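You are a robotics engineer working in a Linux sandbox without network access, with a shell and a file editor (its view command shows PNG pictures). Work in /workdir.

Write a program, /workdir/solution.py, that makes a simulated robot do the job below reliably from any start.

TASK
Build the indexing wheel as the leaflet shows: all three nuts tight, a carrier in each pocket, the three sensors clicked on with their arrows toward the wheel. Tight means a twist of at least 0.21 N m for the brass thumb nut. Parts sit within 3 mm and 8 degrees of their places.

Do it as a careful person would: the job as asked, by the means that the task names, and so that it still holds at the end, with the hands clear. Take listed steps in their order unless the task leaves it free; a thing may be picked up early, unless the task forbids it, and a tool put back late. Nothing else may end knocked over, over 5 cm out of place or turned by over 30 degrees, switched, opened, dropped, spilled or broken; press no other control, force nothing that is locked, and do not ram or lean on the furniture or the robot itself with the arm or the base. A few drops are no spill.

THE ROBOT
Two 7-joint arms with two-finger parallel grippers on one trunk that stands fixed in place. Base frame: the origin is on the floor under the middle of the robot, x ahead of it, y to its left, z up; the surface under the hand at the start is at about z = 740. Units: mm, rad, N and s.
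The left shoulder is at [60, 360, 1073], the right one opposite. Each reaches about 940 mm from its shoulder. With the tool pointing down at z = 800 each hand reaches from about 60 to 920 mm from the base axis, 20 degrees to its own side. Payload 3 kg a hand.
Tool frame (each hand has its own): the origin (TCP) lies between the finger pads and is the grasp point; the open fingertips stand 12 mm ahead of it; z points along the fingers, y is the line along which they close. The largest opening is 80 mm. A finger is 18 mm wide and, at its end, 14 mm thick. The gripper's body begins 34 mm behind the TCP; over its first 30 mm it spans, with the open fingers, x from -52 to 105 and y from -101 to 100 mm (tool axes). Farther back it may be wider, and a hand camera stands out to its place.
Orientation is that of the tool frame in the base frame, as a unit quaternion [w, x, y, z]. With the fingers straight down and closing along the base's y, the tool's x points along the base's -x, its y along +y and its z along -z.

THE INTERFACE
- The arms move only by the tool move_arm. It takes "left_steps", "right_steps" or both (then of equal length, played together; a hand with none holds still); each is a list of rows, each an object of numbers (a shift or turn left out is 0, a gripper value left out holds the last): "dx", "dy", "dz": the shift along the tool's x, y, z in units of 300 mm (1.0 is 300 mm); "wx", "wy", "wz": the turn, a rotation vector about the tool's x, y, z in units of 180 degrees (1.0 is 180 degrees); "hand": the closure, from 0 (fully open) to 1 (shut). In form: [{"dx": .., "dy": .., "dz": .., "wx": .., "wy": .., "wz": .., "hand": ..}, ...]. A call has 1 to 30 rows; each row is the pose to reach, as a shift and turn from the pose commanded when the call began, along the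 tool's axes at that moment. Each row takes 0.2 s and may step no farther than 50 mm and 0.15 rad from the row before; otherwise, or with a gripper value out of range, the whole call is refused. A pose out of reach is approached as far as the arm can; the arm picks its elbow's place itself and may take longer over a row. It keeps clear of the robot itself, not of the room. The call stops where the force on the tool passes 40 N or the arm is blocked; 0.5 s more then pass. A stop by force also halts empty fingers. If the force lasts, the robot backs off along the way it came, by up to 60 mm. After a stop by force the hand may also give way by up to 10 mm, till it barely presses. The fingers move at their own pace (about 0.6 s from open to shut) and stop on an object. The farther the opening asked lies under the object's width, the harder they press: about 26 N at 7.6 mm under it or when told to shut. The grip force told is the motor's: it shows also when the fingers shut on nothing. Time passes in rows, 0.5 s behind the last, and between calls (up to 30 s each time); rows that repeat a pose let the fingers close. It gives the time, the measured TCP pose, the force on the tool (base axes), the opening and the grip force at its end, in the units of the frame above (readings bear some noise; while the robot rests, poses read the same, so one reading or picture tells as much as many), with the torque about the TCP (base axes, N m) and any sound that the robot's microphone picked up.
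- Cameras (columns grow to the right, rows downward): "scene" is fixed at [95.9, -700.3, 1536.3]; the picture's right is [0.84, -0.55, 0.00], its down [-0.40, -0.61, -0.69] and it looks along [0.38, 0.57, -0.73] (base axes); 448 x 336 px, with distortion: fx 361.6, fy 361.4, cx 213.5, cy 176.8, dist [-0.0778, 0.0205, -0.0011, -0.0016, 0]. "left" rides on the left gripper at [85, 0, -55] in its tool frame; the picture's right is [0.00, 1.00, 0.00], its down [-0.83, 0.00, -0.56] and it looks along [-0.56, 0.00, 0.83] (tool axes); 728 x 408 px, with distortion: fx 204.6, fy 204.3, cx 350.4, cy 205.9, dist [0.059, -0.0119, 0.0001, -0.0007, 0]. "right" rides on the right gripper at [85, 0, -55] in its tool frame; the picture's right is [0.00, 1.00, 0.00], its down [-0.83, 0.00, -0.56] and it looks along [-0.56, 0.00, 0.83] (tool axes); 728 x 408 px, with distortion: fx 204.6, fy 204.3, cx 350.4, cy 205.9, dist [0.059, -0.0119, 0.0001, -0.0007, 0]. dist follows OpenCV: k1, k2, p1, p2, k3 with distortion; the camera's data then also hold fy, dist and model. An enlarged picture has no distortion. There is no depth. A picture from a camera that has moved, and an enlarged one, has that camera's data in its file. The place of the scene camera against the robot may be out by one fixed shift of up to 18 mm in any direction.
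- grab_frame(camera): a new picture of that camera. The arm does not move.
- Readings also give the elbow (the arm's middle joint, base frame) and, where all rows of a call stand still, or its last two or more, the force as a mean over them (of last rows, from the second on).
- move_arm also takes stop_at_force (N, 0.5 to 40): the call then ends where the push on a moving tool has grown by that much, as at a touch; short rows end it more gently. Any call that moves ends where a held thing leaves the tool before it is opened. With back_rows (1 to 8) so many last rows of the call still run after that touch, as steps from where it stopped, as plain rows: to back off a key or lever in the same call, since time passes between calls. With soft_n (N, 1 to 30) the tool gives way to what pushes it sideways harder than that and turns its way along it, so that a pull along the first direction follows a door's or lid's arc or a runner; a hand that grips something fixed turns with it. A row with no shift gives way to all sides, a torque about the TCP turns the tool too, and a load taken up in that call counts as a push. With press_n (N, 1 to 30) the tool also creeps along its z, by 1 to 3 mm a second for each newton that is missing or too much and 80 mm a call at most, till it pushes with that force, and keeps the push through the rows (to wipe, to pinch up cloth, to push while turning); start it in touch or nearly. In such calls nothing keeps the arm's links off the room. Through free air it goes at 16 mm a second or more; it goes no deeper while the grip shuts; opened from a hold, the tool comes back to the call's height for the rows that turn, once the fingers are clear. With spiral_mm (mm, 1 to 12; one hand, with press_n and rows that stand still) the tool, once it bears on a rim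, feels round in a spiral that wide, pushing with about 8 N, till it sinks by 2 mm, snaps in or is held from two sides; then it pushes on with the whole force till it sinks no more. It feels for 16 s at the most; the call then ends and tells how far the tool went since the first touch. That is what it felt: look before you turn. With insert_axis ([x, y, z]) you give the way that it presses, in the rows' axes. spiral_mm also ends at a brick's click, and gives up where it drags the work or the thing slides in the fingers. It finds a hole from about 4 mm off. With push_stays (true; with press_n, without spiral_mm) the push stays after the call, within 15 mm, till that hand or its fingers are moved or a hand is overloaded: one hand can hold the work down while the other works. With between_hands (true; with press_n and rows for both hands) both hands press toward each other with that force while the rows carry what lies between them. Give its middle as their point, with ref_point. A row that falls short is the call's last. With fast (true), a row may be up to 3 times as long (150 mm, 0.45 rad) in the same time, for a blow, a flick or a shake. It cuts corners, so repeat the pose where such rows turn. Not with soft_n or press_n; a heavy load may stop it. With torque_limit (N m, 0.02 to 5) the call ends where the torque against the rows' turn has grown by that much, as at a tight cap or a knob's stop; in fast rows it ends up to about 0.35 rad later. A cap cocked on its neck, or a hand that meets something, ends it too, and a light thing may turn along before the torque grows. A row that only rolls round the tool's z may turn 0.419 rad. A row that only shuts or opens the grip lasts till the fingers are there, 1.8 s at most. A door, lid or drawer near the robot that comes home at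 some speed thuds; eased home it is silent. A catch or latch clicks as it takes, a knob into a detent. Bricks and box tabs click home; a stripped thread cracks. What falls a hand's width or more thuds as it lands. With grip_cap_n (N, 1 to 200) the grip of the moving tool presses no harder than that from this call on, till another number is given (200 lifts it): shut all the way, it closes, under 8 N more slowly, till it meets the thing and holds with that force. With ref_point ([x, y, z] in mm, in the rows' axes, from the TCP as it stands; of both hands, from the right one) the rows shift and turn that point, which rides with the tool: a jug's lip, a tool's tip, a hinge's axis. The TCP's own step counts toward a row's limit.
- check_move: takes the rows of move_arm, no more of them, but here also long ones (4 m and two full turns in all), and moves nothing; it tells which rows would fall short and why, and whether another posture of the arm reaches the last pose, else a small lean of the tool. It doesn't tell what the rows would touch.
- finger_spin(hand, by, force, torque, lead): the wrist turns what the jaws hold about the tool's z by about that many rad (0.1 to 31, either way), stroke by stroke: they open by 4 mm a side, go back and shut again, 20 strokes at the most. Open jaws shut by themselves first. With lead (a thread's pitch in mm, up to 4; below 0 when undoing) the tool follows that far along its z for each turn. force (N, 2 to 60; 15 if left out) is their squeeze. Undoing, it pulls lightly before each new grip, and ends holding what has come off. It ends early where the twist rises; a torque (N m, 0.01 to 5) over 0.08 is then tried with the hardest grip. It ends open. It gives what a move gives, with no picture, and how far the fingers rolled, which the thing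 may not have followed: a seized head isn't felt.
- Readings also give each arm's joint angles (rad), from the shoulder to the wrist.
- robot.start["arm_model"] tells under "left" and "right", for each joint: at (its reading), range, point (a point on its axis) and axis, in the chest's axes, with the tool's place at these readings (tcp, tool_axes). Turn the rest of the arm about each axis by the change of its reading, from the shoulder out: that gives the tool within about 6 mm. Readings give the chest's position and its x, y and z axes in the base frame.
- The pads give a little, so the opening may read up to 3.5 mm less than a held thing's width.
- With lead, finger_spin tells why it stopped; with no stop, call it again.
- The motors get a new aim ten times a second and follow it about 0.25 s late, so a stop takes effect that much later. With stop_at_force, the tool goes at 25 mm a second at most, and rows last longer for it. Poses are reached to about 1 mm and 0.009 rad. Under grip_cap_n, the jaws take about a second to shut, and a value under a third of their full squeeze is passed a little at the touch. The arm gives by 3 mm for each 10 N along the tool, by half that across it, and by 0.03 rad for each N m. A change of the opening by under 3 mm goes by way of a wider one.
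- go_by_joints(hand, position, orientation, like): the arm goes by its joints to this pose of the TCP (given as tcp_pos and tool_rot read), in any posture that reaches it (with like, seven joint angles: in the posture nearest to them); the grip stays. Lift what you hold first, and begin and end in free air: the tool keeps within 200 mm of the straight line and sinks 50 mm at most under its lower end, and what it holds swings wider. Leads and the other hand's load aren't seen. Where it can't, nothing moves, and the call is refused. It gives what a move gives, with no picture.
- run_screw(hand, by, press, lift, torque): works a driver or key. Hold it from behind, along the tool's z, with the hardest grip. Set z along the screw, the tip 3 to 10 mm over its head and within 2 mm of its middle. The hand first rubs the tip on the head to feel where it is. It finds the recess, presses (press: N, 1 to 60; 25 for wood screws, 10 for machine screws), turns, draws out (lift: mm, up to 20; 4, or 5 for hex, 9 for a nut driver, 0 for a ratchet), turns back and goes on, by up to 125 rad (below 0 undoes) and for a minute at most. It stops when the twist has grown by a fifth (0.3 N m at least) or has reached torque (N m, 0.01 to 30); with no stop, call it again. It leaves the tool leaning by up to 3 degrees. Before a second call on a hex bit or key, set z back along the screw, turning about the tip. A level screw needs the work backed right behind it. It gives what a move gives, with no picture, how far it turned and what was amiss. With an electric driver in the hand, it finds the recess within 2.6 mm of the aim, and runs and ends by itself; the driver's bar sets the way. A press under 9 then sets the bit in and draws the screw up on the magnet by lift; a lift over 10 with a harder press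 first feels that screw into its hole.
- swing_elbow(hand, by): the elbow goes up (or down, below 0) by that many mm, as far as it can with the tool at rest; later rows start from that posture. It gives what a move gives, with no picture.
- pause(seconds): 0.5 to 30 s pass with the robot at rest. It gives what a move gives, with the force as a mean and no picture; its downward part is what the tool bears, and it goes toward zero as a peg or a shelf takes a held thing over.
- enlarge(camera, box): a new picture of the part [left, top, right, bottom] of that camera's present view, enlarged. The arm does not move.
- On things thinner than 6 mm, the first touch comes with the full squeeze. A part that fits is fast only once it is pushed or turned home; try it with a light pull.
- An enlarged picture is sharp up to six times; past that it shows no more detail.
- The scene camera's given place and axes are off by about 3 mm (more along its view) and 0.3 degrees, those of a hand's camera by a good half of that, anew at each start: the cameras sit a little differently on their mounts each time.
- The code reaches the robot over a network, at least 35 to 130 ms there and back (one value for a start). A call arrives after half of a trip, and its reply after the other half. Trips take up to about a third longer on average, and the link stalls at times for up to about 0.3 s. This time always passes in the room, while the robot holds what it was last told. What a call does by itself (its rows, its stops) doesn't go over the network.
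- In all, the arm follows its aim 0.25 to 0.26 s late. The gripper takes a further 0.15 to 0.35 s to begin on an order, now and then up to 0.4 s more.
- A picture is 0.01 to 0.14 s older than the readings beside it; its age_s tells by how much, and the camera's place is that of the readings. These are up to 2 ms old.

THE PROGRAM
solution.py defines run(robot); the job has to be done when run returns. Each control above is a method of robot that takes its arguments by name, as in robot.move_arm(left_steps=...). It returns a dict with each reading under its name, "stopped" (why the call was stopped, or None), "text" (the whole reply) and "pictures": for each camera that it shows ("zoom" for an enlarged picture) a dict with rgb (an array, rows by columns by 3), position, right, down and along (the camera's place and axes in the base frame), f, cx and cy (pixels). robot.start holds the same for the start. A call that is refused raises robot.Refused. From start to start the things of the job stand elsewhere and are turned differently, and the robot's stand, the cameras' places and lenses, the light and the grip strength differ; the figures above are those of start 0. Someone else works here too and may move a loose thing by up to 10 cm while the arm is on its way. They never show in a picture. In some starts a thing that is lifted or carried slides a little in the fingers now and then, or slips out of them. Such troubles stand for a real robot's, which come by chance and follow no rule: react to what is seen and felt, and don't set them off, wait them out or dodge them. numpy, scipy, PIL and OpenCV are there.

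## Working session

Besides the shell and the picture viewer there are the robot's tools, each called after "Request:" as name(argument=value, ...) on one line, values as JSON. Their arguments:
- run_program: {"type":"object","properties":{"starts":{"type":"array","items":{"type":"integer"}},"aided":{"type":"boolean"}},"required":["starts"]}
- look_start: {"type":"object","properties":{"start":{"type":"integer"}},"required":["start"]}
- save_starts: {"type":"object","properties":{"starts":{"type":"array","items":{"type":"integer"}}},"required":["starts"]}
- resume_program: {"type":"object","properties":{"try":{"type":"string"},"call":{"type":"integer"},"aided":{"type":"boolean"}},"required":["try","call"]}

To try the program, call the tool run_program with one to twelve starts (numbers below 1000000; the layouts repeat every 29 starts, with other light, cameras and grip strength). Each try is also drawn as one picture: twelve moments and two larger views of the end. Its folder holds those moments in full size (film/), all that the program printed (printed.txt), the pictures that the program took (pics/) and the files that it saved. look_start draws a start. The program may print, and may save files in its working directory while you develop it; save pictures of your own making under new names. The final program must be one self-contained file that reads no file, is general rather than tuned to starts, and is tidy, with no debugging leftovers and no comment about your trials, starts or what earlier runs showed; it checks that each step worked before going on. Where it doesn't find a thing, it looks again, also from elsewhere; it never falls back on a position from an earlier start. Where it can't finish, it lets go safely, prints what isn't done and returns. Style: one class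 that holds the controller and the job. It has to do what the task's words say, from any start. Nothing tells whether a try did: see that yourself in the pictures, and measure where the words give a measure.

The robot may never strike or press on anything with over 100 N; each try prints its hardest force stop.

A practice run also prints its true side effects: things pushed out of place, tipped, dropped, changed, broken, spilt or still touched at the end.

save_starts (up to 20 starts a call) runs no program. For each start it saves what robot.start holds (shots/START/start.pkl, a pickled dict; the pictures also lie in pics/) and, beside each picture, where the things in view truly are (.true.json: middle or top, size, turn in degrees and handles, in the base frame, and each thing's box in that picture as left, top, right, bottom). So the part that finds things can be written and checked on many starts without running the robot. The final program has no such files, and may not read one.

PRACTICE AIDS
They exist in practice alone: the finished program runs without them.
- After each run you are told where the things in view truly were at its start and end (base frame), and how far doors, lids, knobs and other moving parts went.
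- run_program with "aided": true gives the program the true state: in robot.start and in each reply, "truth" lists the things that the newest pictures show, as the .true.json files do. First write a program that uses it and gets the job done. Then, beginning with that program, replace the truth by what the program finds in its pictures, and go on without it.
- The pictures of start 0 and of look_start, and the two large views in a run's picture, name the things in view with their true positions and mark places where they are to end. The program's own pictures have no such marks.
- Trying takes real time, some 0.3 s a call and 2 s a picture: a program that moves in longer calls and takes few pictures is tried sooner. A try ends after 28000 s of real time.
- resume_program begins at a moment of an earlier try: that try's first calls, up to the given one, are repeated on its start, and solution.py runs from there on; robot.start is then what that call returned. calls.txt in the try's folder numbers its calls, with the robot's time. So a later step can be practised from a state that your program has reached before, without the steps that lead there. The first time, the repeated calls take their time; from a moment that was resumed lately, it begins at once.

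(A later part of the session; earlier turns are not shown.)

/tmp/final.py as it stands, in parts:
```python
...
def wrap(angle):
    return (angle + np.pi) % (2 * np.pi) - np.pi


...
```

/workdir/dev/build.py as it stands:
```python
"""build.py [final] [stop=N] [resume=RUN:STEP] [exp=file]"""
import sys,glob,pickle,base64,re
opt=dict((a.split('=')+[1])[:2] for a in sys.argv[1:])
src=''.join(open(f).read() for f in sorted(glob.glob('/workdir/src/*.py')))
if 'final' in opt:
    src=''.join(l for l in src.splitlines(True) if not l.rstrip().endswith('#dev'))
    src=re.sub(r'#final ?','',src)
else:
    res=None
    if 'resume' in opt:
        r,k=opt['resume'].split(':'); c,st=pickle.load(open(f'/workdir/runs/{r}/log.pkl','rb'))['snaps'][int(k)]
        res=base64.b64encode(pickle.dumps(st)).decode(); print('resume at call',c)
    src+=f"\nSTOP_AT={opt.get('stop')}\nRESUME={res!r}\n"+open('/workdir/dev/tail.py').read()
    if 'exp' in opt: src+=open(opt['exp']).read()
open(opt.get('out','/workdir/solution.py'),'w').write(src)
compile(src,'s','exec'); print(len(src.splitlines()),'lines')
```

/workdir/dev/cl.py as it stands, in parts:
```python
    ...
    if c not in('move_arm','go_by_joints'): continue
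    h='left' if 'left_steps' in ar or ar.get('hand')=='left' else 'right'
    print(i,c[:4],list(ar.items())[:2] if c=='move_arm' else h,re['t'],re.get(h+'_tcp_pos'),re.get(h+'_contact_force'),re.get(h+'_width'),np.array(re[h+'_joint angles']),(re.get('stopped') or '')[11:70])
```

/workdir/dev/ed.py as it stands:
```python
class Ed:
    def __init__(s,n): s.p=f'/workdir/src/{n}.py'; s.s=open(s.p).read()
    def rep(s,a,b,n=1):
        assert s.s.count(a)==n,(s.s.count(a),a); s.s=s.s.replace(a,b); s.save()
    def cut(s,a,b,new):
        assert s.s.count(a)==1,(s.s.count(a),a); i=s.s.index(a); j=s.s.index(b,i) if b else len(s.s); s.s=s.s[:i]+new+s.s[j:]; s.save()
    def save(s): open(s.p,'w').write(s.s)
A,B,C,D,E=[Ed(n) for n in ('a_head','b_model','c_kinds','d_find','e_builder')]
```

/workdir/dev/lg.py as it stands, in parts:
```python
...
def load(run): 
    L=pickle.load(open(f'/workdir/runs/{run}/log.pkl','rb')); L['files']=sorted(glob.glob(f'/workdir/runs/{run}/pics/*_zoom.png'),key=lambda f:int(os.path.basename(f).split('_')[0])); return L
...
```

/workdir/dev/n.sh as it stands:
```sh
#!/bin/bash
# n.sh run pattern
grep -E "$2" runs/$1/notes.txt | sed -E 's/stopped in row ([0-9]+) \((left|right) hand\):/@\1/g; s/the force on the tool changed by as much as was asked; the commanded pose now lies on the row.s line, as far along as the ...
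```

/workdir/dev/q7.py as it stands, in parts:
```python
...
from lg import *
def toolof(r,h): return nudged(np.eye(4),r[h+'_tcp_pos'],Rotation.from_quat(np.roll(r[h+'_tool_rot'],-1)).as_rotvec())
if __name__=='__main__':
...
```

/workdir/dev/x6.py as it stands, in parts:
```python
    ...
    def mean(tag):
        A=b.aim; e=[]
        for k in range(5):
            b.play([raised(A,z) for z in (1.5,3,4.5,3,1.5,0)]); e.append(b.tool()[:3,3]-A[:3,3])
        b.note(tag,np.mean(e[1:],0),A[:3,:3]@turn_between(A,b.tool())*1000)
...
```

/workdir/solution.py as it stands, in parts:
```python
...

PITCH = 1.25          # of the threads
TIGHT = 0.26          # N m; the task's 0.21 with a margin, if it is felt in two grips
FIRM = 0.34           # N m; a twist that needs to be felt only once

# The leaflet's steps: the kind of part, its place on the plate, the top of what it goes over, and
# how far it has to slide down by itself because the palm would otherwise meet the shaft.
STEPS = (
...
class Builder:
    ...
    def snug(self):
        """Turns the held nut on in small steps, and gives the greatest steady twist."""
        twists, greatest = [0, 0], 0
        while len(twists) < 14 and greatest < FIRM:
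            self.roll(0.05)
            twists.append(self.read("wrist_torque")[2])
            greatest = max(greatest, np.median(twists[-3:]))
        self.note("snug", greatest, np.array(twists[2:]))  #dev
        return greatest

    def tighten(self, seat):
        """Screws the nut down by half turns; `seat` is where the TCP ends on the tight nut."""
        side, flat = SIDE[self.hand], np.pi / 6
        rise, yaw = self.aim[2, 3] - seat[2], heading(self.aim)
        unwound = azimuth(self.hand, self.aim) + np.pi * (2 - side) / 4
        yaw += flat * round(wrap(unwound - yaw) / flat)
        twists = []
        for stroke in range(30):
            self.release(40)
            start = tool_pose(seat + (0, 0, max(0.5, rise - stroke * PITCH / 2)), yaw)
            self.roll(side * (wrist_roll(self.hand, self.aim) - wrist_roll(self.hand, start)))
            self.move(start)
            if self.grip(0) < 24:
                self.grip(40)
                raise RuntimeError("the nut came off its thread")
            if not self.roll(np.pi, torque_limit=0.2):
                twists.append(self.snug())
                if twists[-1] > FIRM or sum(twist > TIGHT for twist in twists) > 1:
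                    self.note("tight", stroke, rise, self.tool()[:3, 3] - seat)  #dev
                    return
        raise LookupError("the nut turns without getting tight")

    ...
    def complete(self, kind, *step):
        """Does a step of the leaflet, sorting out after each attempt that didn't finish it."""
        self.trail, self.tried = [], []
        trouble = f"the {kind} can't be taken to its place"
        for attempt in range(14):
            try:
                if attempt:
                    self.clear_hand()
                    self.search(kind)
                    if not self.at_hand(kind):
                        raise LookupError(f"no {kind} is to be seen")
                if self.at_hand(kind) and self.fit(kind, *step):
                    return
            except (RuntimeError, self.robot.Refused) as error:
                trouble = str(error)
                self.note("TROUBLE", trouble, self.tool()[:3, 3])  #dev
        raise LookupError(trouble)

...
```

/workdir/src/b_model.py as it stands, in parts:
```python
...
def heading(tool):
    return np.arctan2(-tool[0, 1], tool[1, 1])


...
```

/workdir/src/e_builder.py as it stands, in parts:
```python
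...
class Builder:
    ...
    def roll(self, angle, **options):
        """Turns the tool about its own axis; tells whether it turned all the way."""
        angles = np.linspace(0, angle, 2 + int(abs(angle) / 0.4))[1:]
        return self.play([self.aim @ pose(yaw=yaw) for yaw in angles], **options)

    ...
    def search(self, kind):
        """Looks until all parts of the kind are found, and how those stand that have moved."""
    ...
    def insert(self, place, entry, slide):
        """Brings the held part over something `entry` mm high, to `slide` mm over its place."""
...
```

View /workdir/runs/029_start70/film.png

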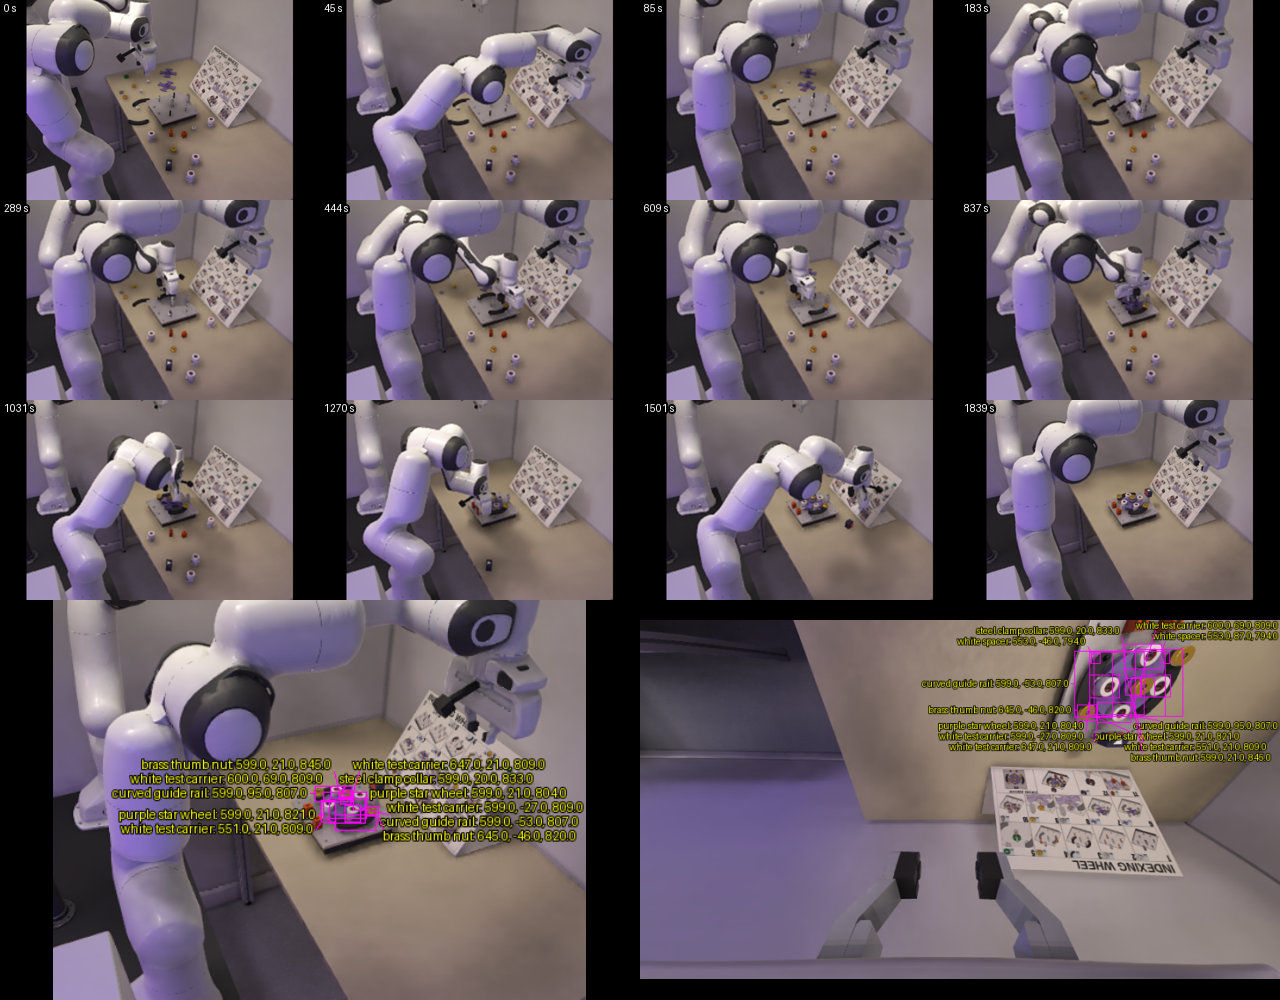

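```bash
cd /workdir && cat > dev/ends.py <<'E'
import sys,glob,os
from PIL import Image,ImageDraw
ds=sorted(glob.glob(f'/workdir/runs/{sys.argv[1]}_*'),key=lambda d:int(d.split('start')[1]))
out=Image.new('RGB',(1590,225*((len(ds)+2)//3)))
for i,d in enumerate(ds):
    f=sorted(glob.glob(d+'/pics/*_zoom.png'),key=lambda f:int(os.path.basename(f).split('_')[0]))
    a=Image.open(f[-1]); w,h=a.size; a=a.crop((w//2-h*265//450,0,w//2+h*265//450,h)).resize((265,225),Image.LANCZOS)
    e=Image.open(sorted(glob.glob(d+'/film/*'))[-1]); W,H=e.size; b=e.crop((int(W*.33),int(H*.37),int(W*.7),int(H*.79))).resize((265,225),Image.LANCZOS)
    ImageDraw.Draw(b).text((3,3),d.split('start')[1],fill='yellow'); out.paste(b,(i%3*530,i//3*225)); out.paste(a,(i%3*530+265,i//3*225))
out.save('/workdir/v/a.png')
E
python3 dev/ends.py 029; python3 - <<'E'
import pickle,glob,collections,re
for d in sorted(glob.glob('/workdir/runs/029_*')):
    L=pickle.load(open(d+'/log.pkl','rb'))
    c=collections.Counter(str(r.get('heard')) for _,_,r,_ in L['calls'] if r.get('heard'))
    sn={}
    for n in L['notes']:
        m=re.search(r'#(\d+) snug (\S+)',n)
        if m: sn.setdefault(m[1],[]).append(m[2])
    ins=[n.split('inspect')[1].split(']')[1].split() for n in L['notes'] if re.search('#1[789] inspect',n)]
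    print(d[-2:],dict(c),sn,ins)
E
head -c 600 runs/029_start58/calls.txt; ls runs/029_start58/pics | wc -l
```

```text
58 {'snap': 3} {'6': ['0.38'], '7': ['0.35'], '12': ['0.30', '0.28']} [['0.00', '0.92'], ['0.00', '1.00'], ['-0.00', '1.00']]
66 {'snap': 3} {'6': ['0.36'], '7': ['0.37'], '12': ['0.27', '0.40']} [['-0.00', '1.00'], ['-0.00', '0.92'], ['0.00', '0.67']]
68 {'snap': 3, 'thud': 1} {'6': ['0.37'], '7': ['0.42'], '12': ['0.30', '0.43']} [['0.01', '0.92'], ['0.01', '1.00'], ['-0.01', '0.72']]
70 {'snap': 3, 'thud': 1} {'6': ['0.36'], '7': ['0.33', '0.22', '0.25', '0.22', '0.29'], '12': ['0.27', '0.13', '0.25', '0.19', '0.23', '0.28']} [['0.00', '1.00'], ['0.00', '1.00'], ['0.01', '0.79']]
71 {'snap': 3} {'6': ['0.39'], '7': ['0.34', '0.53'], '12': ['0.30', '0.36']} [['-0.00', '1.00'], ['0.01', '1.00'], ['0.00', '0.67']]
72 {'snap': 3} {'6': ['0.40'], '7': ['0.42'], '12': ['0.27', '0.36']} [['0.00', '1.00'], ['0.00', '0.97'], ['0.00', '0.79']]
74 {'snap': 3} {'6': ['0.37'], '7': ['0.37'], '12': ['0.25', '0.17', '0.21', '0.20', '0.23', '0.35']} [['-0.00', '1.00'], ['0.00', '1.00'], ['-0.01', '0.97']]
78 {'snap': 3} {'6': ['0.45'], '7': ['0.37'], '12': ['0.26', '0.39']} [['0.00', '0.97'], ['0.00', '0.90'], ['0.00', '1.00']]
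80 {'snap': 3} {'6': ['0.39'], '7': ['0.43'], '12': ['0.24', '0.42']} [['0.01', '0.97'], ['-0.00', '0.90'], ['-0.01', '0.69']]
81 {'snap': 3} {'6': ['0.38'], '7': ['0.44'], '12': ['0.26', '0.39']} [['0.00', '0.92'], ['0.01', '1.00'], ['0.01', '1.00']]
82 {'snap': 3} {'6': ['0.34', '0.42'], '7': ['0.36'], '12': ['0.26', '0.29', '0.44']} [['0.00', '1.00'], ['-0.00', '1.00'], ['-0.00', '0.80']]
84 {'snap': 3} {'6': ['0.34', '0.34'], '7': ['0.34', '0.47'], '12': ['0.25', '0.37']} [['0.00', '0.90'], ['0.00', '0.92'], ['0.00', '0.95']]
1 1.3 s move_arm
2 3.1 s go_by_joints
3 5.1 s move_arm
4 6.2 s pause
5 6.2 s enlarge
6 9.6 s move_arm
7 10.6 s pause
8 10.7 s enlarge
9 13.0 s move_arm
10 14.0 s pause
11 14.1 s enlarge
12 18.0 s move_arm
13 19.0 s pause
14 19.1 s enlarge
15 21.8 s move_arm
16 22.9 s pause
17 22.9 s enlarge
18 24.5 s move_arm
19 25.5 s pause
20 25.5 s enlarge
21 28.3 s move_arm
22 29.3 s pause
23 29.4 s enlarge
24 30.9 s move_arm
25 34.0 s move_arm
26 35.1 s pause
27 35.1 s enlarge
28 36.9 s move_arm
29 37.9 s pause
30 38.0 s enlarge
31 39.9 s move_arm
32 40.9 s pause
33 40.9 s enlarge
34 42.4 s move_arm
35 43324
```

View /workdir/v/a.png

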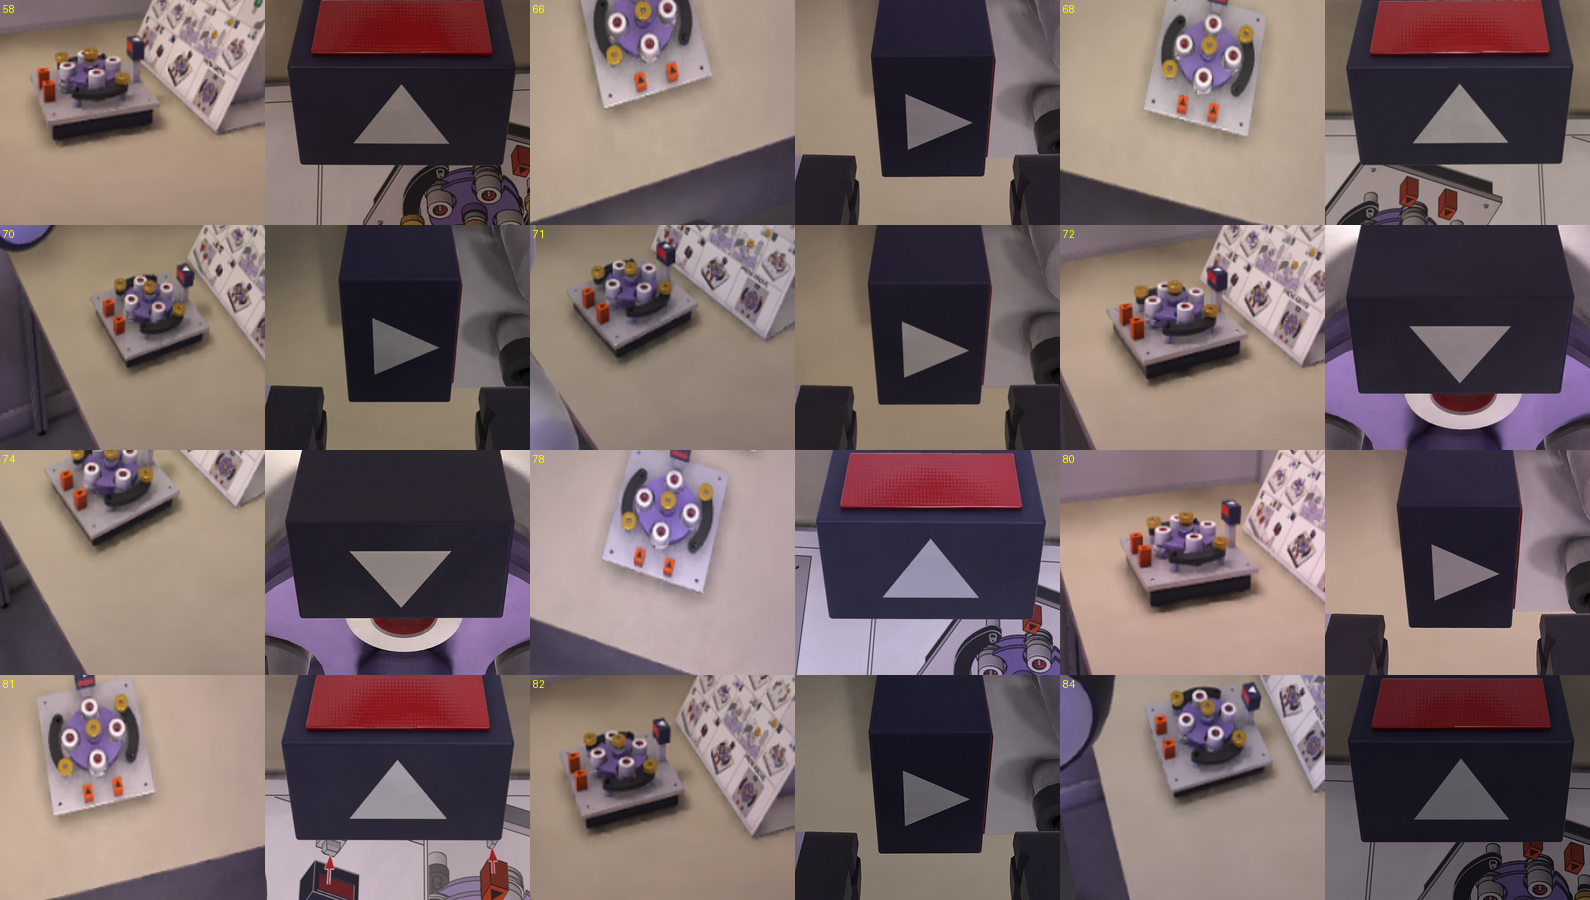

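```bash
cd /workdir && for s in 70 74 58; do dev/n.sh 029_start$s 'snug|tight' 170; done; python3 - <<'E'
import pickle,glob,numpy as np
np.set_printoptions(precision=3,suppress=True,linewidth=200)
for d in sorted(glob.glob('/workdir/runs/029_*')):
    L=pickle.load(open(d+'/log.pkl','rb')); out=[d[-2:]]
    for h in('left','right'):
        ff=[r[h+'_finger_force'] for c,a,r,t in L['calls'] if c=='move_arm' and h+'_steps' in a and r[h+'_finger_force']>10]
        tz=[r[h+'_wrist_torque'][2] for c,a,r,t in L['calls'] if c=='move_arm' and h+'_steps' in a and r[h+'_finger_force']<2]
        out+=[h,np.median(ff),np.round(np.mean(tz),3),np.round(np.std(tz),3)]
    print(*out,[n.split()[6] for n in L['notes'] if 'plan nut' in n])
E
```

```text
c346 v63 #6 snug 0.36 [-0.01 -0.14 0.39 0.36]
c346 v63 #6 tight 12 8.00 [ 0.73 -0.07 0.5 ]
c453 v69 #7 snug 0.33 [0.38 0.33 0.27 0.28 0.31 0.28 0.16 0.15 0.12 0.18 0.13 0.09]
c470 v69 #7 snug 0.22 [ 0.29 0.21 0.22 0.22 0.2 0.08 0.12 0.15 0. 0.09 -0.01 -0.02]
c487 v69 #7 snug 0.25 [ 0.33 0.25 0.24 0.2 0.15 0.23 0.18 0.05 -0.01 0.03 0.05 -0.06]
c504 v69 #7 snug 0.22 [0.22 0.33 0.15 0.21 0.21 0.14 0.23 0.07 0.05 0.01 0.02 0.07]
c521 v69 #7 snug 0.29 [ 0.29 0.31 0.19 0.27 0.21 0.12 0.1 0.08 0.04 0.11 0.05 -0.03]
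c521 v69 #7 tight 16 8.10 [0.08 0.28 0.4 ]
c755 v99 #12 snug 0.27 [0.2 0.23 0.21 0.27 0.23 0.17 0.27 0.26 0.29 0.27 0.27 0.25]
c772 v99 #12 snug 0.13 [ 0.19 0.12 0.13 0.14 0.08 0.05 0.04 0. -0.04 -0.05 -0.03 0.11]
c789 v99 #12 snug 0.25 [ 0.16 0.15 0.17 0.08 0.04 0.07 -0.02 0. -0.04 -0.06 0.25 0.25]
c806 v99 #12 snug 0.19 [ 0.24 0.19 0.18 0.15 0.19 0.11 0.05 0.08 0. 0.01 -0.09 0.13]
c823 v99 #12 snug 0.23 [ 0.28 0.23 0.21 0.16 0.14 0.18 0.09 0.04 0.03 0.03 -0.08 -0.05]
c840 v99 #12 snug 0.28 [ 0.29 0.28 0.19 0.18 0.2 0.17 0.14 0.15 0.02 0.03 0.05 -0.02]
c840 v99 #12 tight 17 7.60 [-0.08 -0.25 0.9 ]
c379 v66 #6 snug 0.37 [-0.11 -0.08 0.28 0.37 0.4 ]
c379 v66 #6 tight 12 8.20 [ 0.01 -0.18 -0.7 ]
c478 v72 #7 snug 0.37 [0.27 0.37 0.31 0.43]
c478 v72 #7 tight 12 8.30 [-0.23 0.99 0.3 ]
c705 v102 #12 snug 0.25 [0.12 0.15 0.18 0.24 0.21 0.23 0.23 0.25 0.23 0.26 0.24 0.25]
c722 v102 #12 snug 0.17 [ 0.22 0.15 0.15 0.17 0.17 0.09 0.03 0.01 -0.03 -0.06 -0.07 -0.04]
c739 v102 #12 snug 0.21 [ 0.26 0.21 0.14 0.17 0.15 0.16 0.04 0.04 0. -0.03 -0.04 -0.1 ]
c756 v102 #12 snug 0.20 [ 0.2 0.2 0.22 0.19 0.13 0.14 0.13 0.09 0.04 -0.01 -0.04 -0.1 ]
c773 v102 #12 snug 0.23 [ 0.23 0.26 0.22 0.17 0.16 0.16 0.08 0.05 0.02 0.03 -0.06 -0.03]
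c782 v102 #12 snug 0.35 [0.33 0.45 0.33 0.35]
c782 v102 #12 tight 17 8.90 [ 1.58 -1.47 0.4 ]
c357 v65 #6 snug 0.38 [0.38 0.42]
c357 v65 #6 tight 12 7.80 [-0.21 -0. 1.3 ]
c452 v71 #7 snug 0.35 [0.42 0.35]
c452 v71 #7 tight 12 8.90 [-0.23 0.91 1.5 ]
c680 v101 #12 snug 0.30 [0.17 0.15 0.14 0.16 0.23 0.19 0.23 0.29 0.22 0.27 0.3 0.41]
c697 v101 #12 snug 0.28 [-0.01 -0.04 -0.11 0.11 0.34 0.19 0.23 0.2 0.36 0.28 0.27 0.28]
c697 v101 #12 tight 13 8.00 [ 0.43 -0.64 1. ]
58 left 26.1 -0.001 0.021 right 26.0 -0.002 0.019 ['left', 'left', 'right']
66 left 36.0 0.0 0.021 right 36.0 -0.001 0.019 ['left', 'left', 'right']
68 left 38.0 0.0 0.019 right 37.9 0.001 0.02 ['right', 'left', 'left']
70 left 20.0 0.0 0.022 right 19.9 0.002 0.02 ['left', 'left', 'right']
71 left 39.0 -0.002 0.019 right 39.0 -0.005 0.021 ['right', 'right', 'left']
72 left 41.0 -0.003 0.02 right 41.0 -0.0 0.02 ['left', 'left', 'right', 'left']
74 left 24.0 0.001 0.021 right 24.0 -0.002 0.021 ['left', 'left', 'right']
78 left 37.0 -0.003 0.021 right 37.0 -0.002 0.021 ['right', 'left', 'left']
80 left 35.0 -0.001 0.022 right 35.0 0.0 0.018 ['left', 'left', 'right']
81 left 26.0 -0.002 0.021 right 26.0 -0.001 0.022 ['right', 'left', 'left']
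82 left 29.0 0.0 0.02 right 29.0 -0.002 0.021 ['right', 'left', 'left']
84 left 32.0 -0.001 0.021 right 32.0 -0.0 0.02 ['right', 'left', 'left']
```

```bash
cd /workdir/dev && python3 - <<'E'
from ed import *
B.cut('PITCH = 1.25','\n# The leaflet','''PITCH = 1.25    # of the threads
# The twist, in N m, that has to be felt in one, two, three ... grips for a nut to count as tight:
# the task's 0.21, with a margin for the noise of the readings.
TIGHT = (0.34, 0.26, 0.25, 0.24, 0.23, 0.22)
''')
E.rep('greatest < FIRM','greatest < TIGHT[0]')
E.rep('if twists[-1] > FIRM or sum(twist > TIGHT for twist in twists) > 1:','if any(felt > least for felt, least in zip(sorted(twists, reverse=True), TIGHT)):')
E.rep('for stroke in range(30)','for stroke in range(40)')
E.rep('for attempt in range(14)','for attempt in range(24)')
E
cd ..; python3 - <<'E'
import pickle,glob,numpy as np,re
rows=[]
for d in sorted(glob.glob('/workdir/runs/02[3689]_*')+glob.glob('/workdir/runs/018_*')):
    L=pickle.load(open(d+'/log.pkl','rb'))
    ff=[r[h+'_finger_force'] for h in('left','right') for c,a,r,t in L['calls'] if c=='move_arm' and h+'_steps' in a and r[h+'_finger_force']>10]
    sn={}
    for n in L['notes']:
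        m=re.search(r'#(\d+) snug (\S+)',n)
        if m: sn.setdefault(m[1],[]).append(m[2])
    rows.append((round(float(np.median(ff))),d[14:],list(sn.values()),{str(r.get('heard')) for _,_,r,_ in L['calls'] if r.get('heard')}))
rows.sort(); print([r[0] for r in rows]); print(set().union(*[r[3] for r in rows]))
for r in rows[:8]: print(r[:3])
E
python3 dev/sim.py runs/026_start29 | cut -c1-150; python3 dev/build.py final; awk 'length>100' solution.py; grep -n -i -E '#dev|#final|note\(|SCORES|LOG\b|traceback|open\(|pickle|truth' solution.py; grep -n '#' solution.py | grep -v -- '# ---'
```

```text
[20, 20, 20, 20, 21, 23, 23, 23, 23, 24, 24, 24, 26, 26, 26, 26, 26, 26, 27, 28, 29, 30, 30, 31, 31, 32, 33, 33, 33, 34, 34, 35, 36, 37, 37, 37, 37, 38, 38, 39, 39, 39, 39, 39, 40, 40, 40, 41, 41, 41, 41, 41, 41, 41, 41, 43, 43, 44, 44, 44]
{'thud', 'thud, thud', 'thud, thud, thud', 'snap'}
(20, '023_start14', [['0.35'], ['0.36'], ['0.26', '0.22', '0.33', '0.23', '0.25', '0.23', '0.27']])
(20, '023_start24', [['0.31', '0.22', '0.27'], ['0.31', '0.21', '0.33'], ['0.29', '0.32']])
(20, '028_start24', [['0.27', '0.18', '0.22', '0.27'], ['0.31', '0.36'], ['0.25', '0.23', '0.20', '0.14', '0.26', '0.24', '0.21', '0.17', '0.24', '0.19', '0.26', '0.34', '0.22', '0.22', '0.28']])
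(20, '029_start70', [['0.36'], ['0.33', '0.22', '0.25', '0.22', '0.29'], ['0.27', '0.13', '0.25', '0.19', '0.23', '0.28']])
(21, '023_start28', [])
(23, '018_start13', [['0.28'], ['0.32'], ['0.32']])
(23, '023_start18', [['0.35'], ['0.36'], ['0.28', '0.38']])
(23, '028_start13', [['0.35'], ['0.41'], ['0.28', '0.34']])
026_start29 0 20 10s rows 2185 calls 404 gbj 16
1522 lines
131:    seen = np.all((pixels > 3) & (pixels < np.array(view["log"].shape[1::-1]) - 4), axis=1)
144:        smooth = cv2.GaussianBlur(view["log"], (0, 0), blur)
155:    scores = []
160:        scores.append((sample(edge_field(view, blur), pixels[:, :, 0]) * along ** 2).real.mean(1))
161:    return np.concatenate(scores)
174:        profile = profile + cv2.remap(view["log"], spots.astype(np.float32), None,
575:        log = view["log"]
576:        red, blue = log[..., 0] - log[..., 1], log[..., 2] - log[..., 1]
577:        light = log.mean(2) - np.median(log[::4, ::4])
645:    scores = [overlay(view, place, model["mark"]) - 0.45 for view in views
647:    return 0.5 * np.mean(scores or 0)
654:    inside = np.all((pixels > 0) & (pixels < view["log"].shape[1::-1]), axis=1)
723:            scores = np.mean([sweep(view, apply(guess, visible_edges(kind, guess, view)[::2]),
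726:            options.append((scores.max(), nudged(guess, places[scores.argmax()] - middle)))
770:    scores = np.array([sweep(view, apply(pose(yaw=yaw), rim), places, 1.2) for yaw in yaws])
771:    turn, place = np.unravel_index(scores.argmax(), scores.shape)
978:        tool, log = self.tool(), np.log(picture["rgb"] + np.float32(25))
981:                    log=cv2.GaussianBlur(log, (0, 0), 0.7) - self.colour_cast[self.hand])
1047:        grey = np.median(np.vstack([sample(view["log"], project(view, face[in_sight(view, face)]))
1075:        scores = np.array([support(apply(pose(yaw=yaw), LEAFLET_EDGES[::2]), places)
1077:        turn, place = np.unravel_index(scores.argmax(), scores.shape)
1082:            scores = support(line, places)
1083:            nearest = np.argmax(scores > 0.8 * scores.max()) if scores.max() > 20 else -1
229:WRIST_BEHIND, WRIST_ASIDE = 207.0, 88.0    # the wrist's centre as seen from the TCP
230:WRIST_REACH = (228.0, 706.0)               # its usable distance from the shoulder
231:FINGERTIP = 12.0                           # from the TCP to the fingertips
233:OVERHEAD = 1030.0                          # at this height the hand clears all on the table
244:        [(-20, -102, -64), (20, 102, -34)],          # palm
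246:        [(-53, -20, -98), (-20, 20, -49)],           # box on the back
247:        [(72, -14, -98), (108, 14, -55)],            # camera
248:        [(20, -7, -112), (85, 7, -74)],              # its stalk
249:        [(-47, -90, -160), (47, 90, -108)],          # flange
250:        [(-52, -52, -290), (52, 52, -160)],          # wrist
372:LEAFLET_SHEET = pose((0, 0, 5), pitch=-np.pi / 3) @ pose((150, 0, 0))    # from its stand's front
411:PITCH = 1.25    # of the threads
412:# The twist, in N m, that has to be felt in one, two, three ... grips for a nut to count as tight:
413:# the task's 0.21, with a margin for the noise of the readings.
416:# The leaflet's steps: the kind of part, its place on the plate, the top of what it goes over, and
417:# how far it has to slide down by itself because the palm would otherwise meet the shaft.
484:# Per kind of part: its colour, its height, the height at which the fingertips hold it, the turn in
485:# degrees after which it looks the same (0 if round), the quarter turns of pitch and roll by which
486:# it may fall over, the edges and some spots of its top face, the prisms that make it up, and its
487:# grips (spot, yaw in degrees, width).
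503:TIPPING_LEANS = (-0.55, 0.9)    # as far as the hand can lean with its fingertips at the table
815:        self.hand = "left"         # the hand at work; the other one waits out of the way
816:        self.aim = self.tool()     # its commanded pose, which no reading gives exactly
817:        self.held = None           # the kind of part that it holds
818:        self.hold = None           # that part's pose in the tool's frame
819:        self.squint = np.zeros(3)  # by how much the camera misjudges that pose
822:        self.sides = {}            # y of the table's left and right edge
823:        self.loose = []            # (kind, pose) of the parts that lie about
824:        self.fitted = []           # (kind, pose in the plate's frame) of those that are on
825:        self.trail = []            # spots where the part last handled may be
826:        self.tried = []            # (hand, tool's pose) of this step's grasps so far
883:            self.aim = nudged(self.aim, 0.3 * (self.tool() - self.aim)[:3, 3])    # against drift
1284:        hold[1, 3] -= (hold @ grip)[1, 3]    # the fingers centre the part
1459:        parts = [part for part in parts if part[2, 3] > TABLE_Z + 1][:1] or parts    # strays first
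```

```bash
cd /workdir && cat > /tmp/t.py <<'E'
import sys,re; sys.path.insert(0,'/workdir/dev')
from lg import *
T={70:(-32,-121),74:(73,-3),81:(-100,92),66:(81,19),80:(67,-2),82:(None,-145),58:(None,-26),84:(147,-65)}
T[81]=(None,92)
for s,(a0,a1) in T.items():
    if a0 is None: continue
    L=pickle.load(open(f'/workdir/runs/029_start{s}/log.pkl','rb')); N=[n for n in L['notes'] if ' #12 ' in n]
    c0=int(N[0].split()[0][1:]); c1=int([n for n in N if 'snug' in n][0].split()[0][1:])
    print(s,[n[n.index('pick'):][:40] for n in N if 'pick' in n])
    tot=0; rec=[]
    for i in range(c0,c1):
        c,a,r,t=L['calls'][i]
        if c not in('move_arm','go_by_joints'): continue
        h='left' if 'left_steps' in a or a.get('hand')=='left' else 'right'
        p=[x[2] for x in L['calls'][i-4:i] if h+'_tool_rot' in x[2]][-1]
        hd=lambda r:heading(Rotation.from_quat(np.roll(r[h+'_tool_rot'],-1)).as_matrix())
        if p[h+'_finger_force']>10 and r[h+'_finger_force']>10: tot+=wrap(hd(r)-hd(p)); rec.append((round(float(np.degrees(wrap(tot+np.radians(a0-a1))))),r[h+'_wrist_torque'][2]))
    print('   hand angle short of the nut\'s true end angle, torque:',rec[-15:])
E
python3 /tmp/t.py
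```

```text
70 ['pick nut right [ 478.05 -235.43] [ 0.35 ']
   hand angle short of the nut's true end angle, torque: [(-90, 0.0), (90, 0.04), (42, -0.04), (40, 0.2), (37, 0.23), (34, 0.21), (31, 0.27), (28, 0.23), (25, 0.17), (23, 0.27), (20, 0.26), (17, 0.29), (14, 0.27), (11, 0.27), (8, 0.25)]
74 ['pick nut right [ 418.29 -128.89] [0.11 0']
   hand angle short of the nut's true end angle, torque: [(-89, -0.03), (91, 0.03), (44, 0.06), (41, 0.12), (38, 0.15), (36, 0.18), (33, 0.24), (30, 0.21), (27, 0.23), (24, 0.23), (22, 0.25), (19, 0.23), (16, 0.26), (13, 0.24), (10, 0.25)]
66 ['pick nut right [ 512.54 -342.41] [ 0.42 ']
   hand angle short of the nut's true end angle, torque: [(-79, -0.03), (101, 0.14), (76, -0.01), (73, 0.17), (70, 0.16), (68, 0.23), (65, 0.25), (62, 0.16), (59, 0.21), (56, 0.2), (53, 0.26), (51, 0.2), (48, 0.27), (45, 0.26), (42, 0.3)]
80 ['pick nut right [ 615.37 -215.69] [-0.23 ']
   hand angle short of the nut's true end angle, torque: [(-92, -0.02), (88, 0.05), (43, 0.08), (40, 0.21), (37, 0.14), (34, 0.18), (31, 0.21), (28, 0.16), (26, 0.16), (22, 0.23), (20, 0.22), (17, 0.27), (14, 0.24), (11, 0.21), (9, 0.23)]
84 ['pick nut left [408.35 481.86] [ 0.43 -0.', 'pick nut left [495.21 329.13] [0.34 0.05']
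   hand angle short of the nut's true end angle, torque: [(-95, -0.04), (84, 0.07), (38, 0.04), (35, 0.15), (33, 0.08), (30, 0.14), (27, 0.14), (24, 0.16), (21, 0.18), (19, 0.25), (16, 0.16), (13, 0.25), (10, 0.22), (7, 0.27), (4, 0.2)]
```

```bash
cd /workdir && python3 dev/build.py final && cp -r src src_030 && cp solution.py final_030.py
```

```text
1522 lines
```

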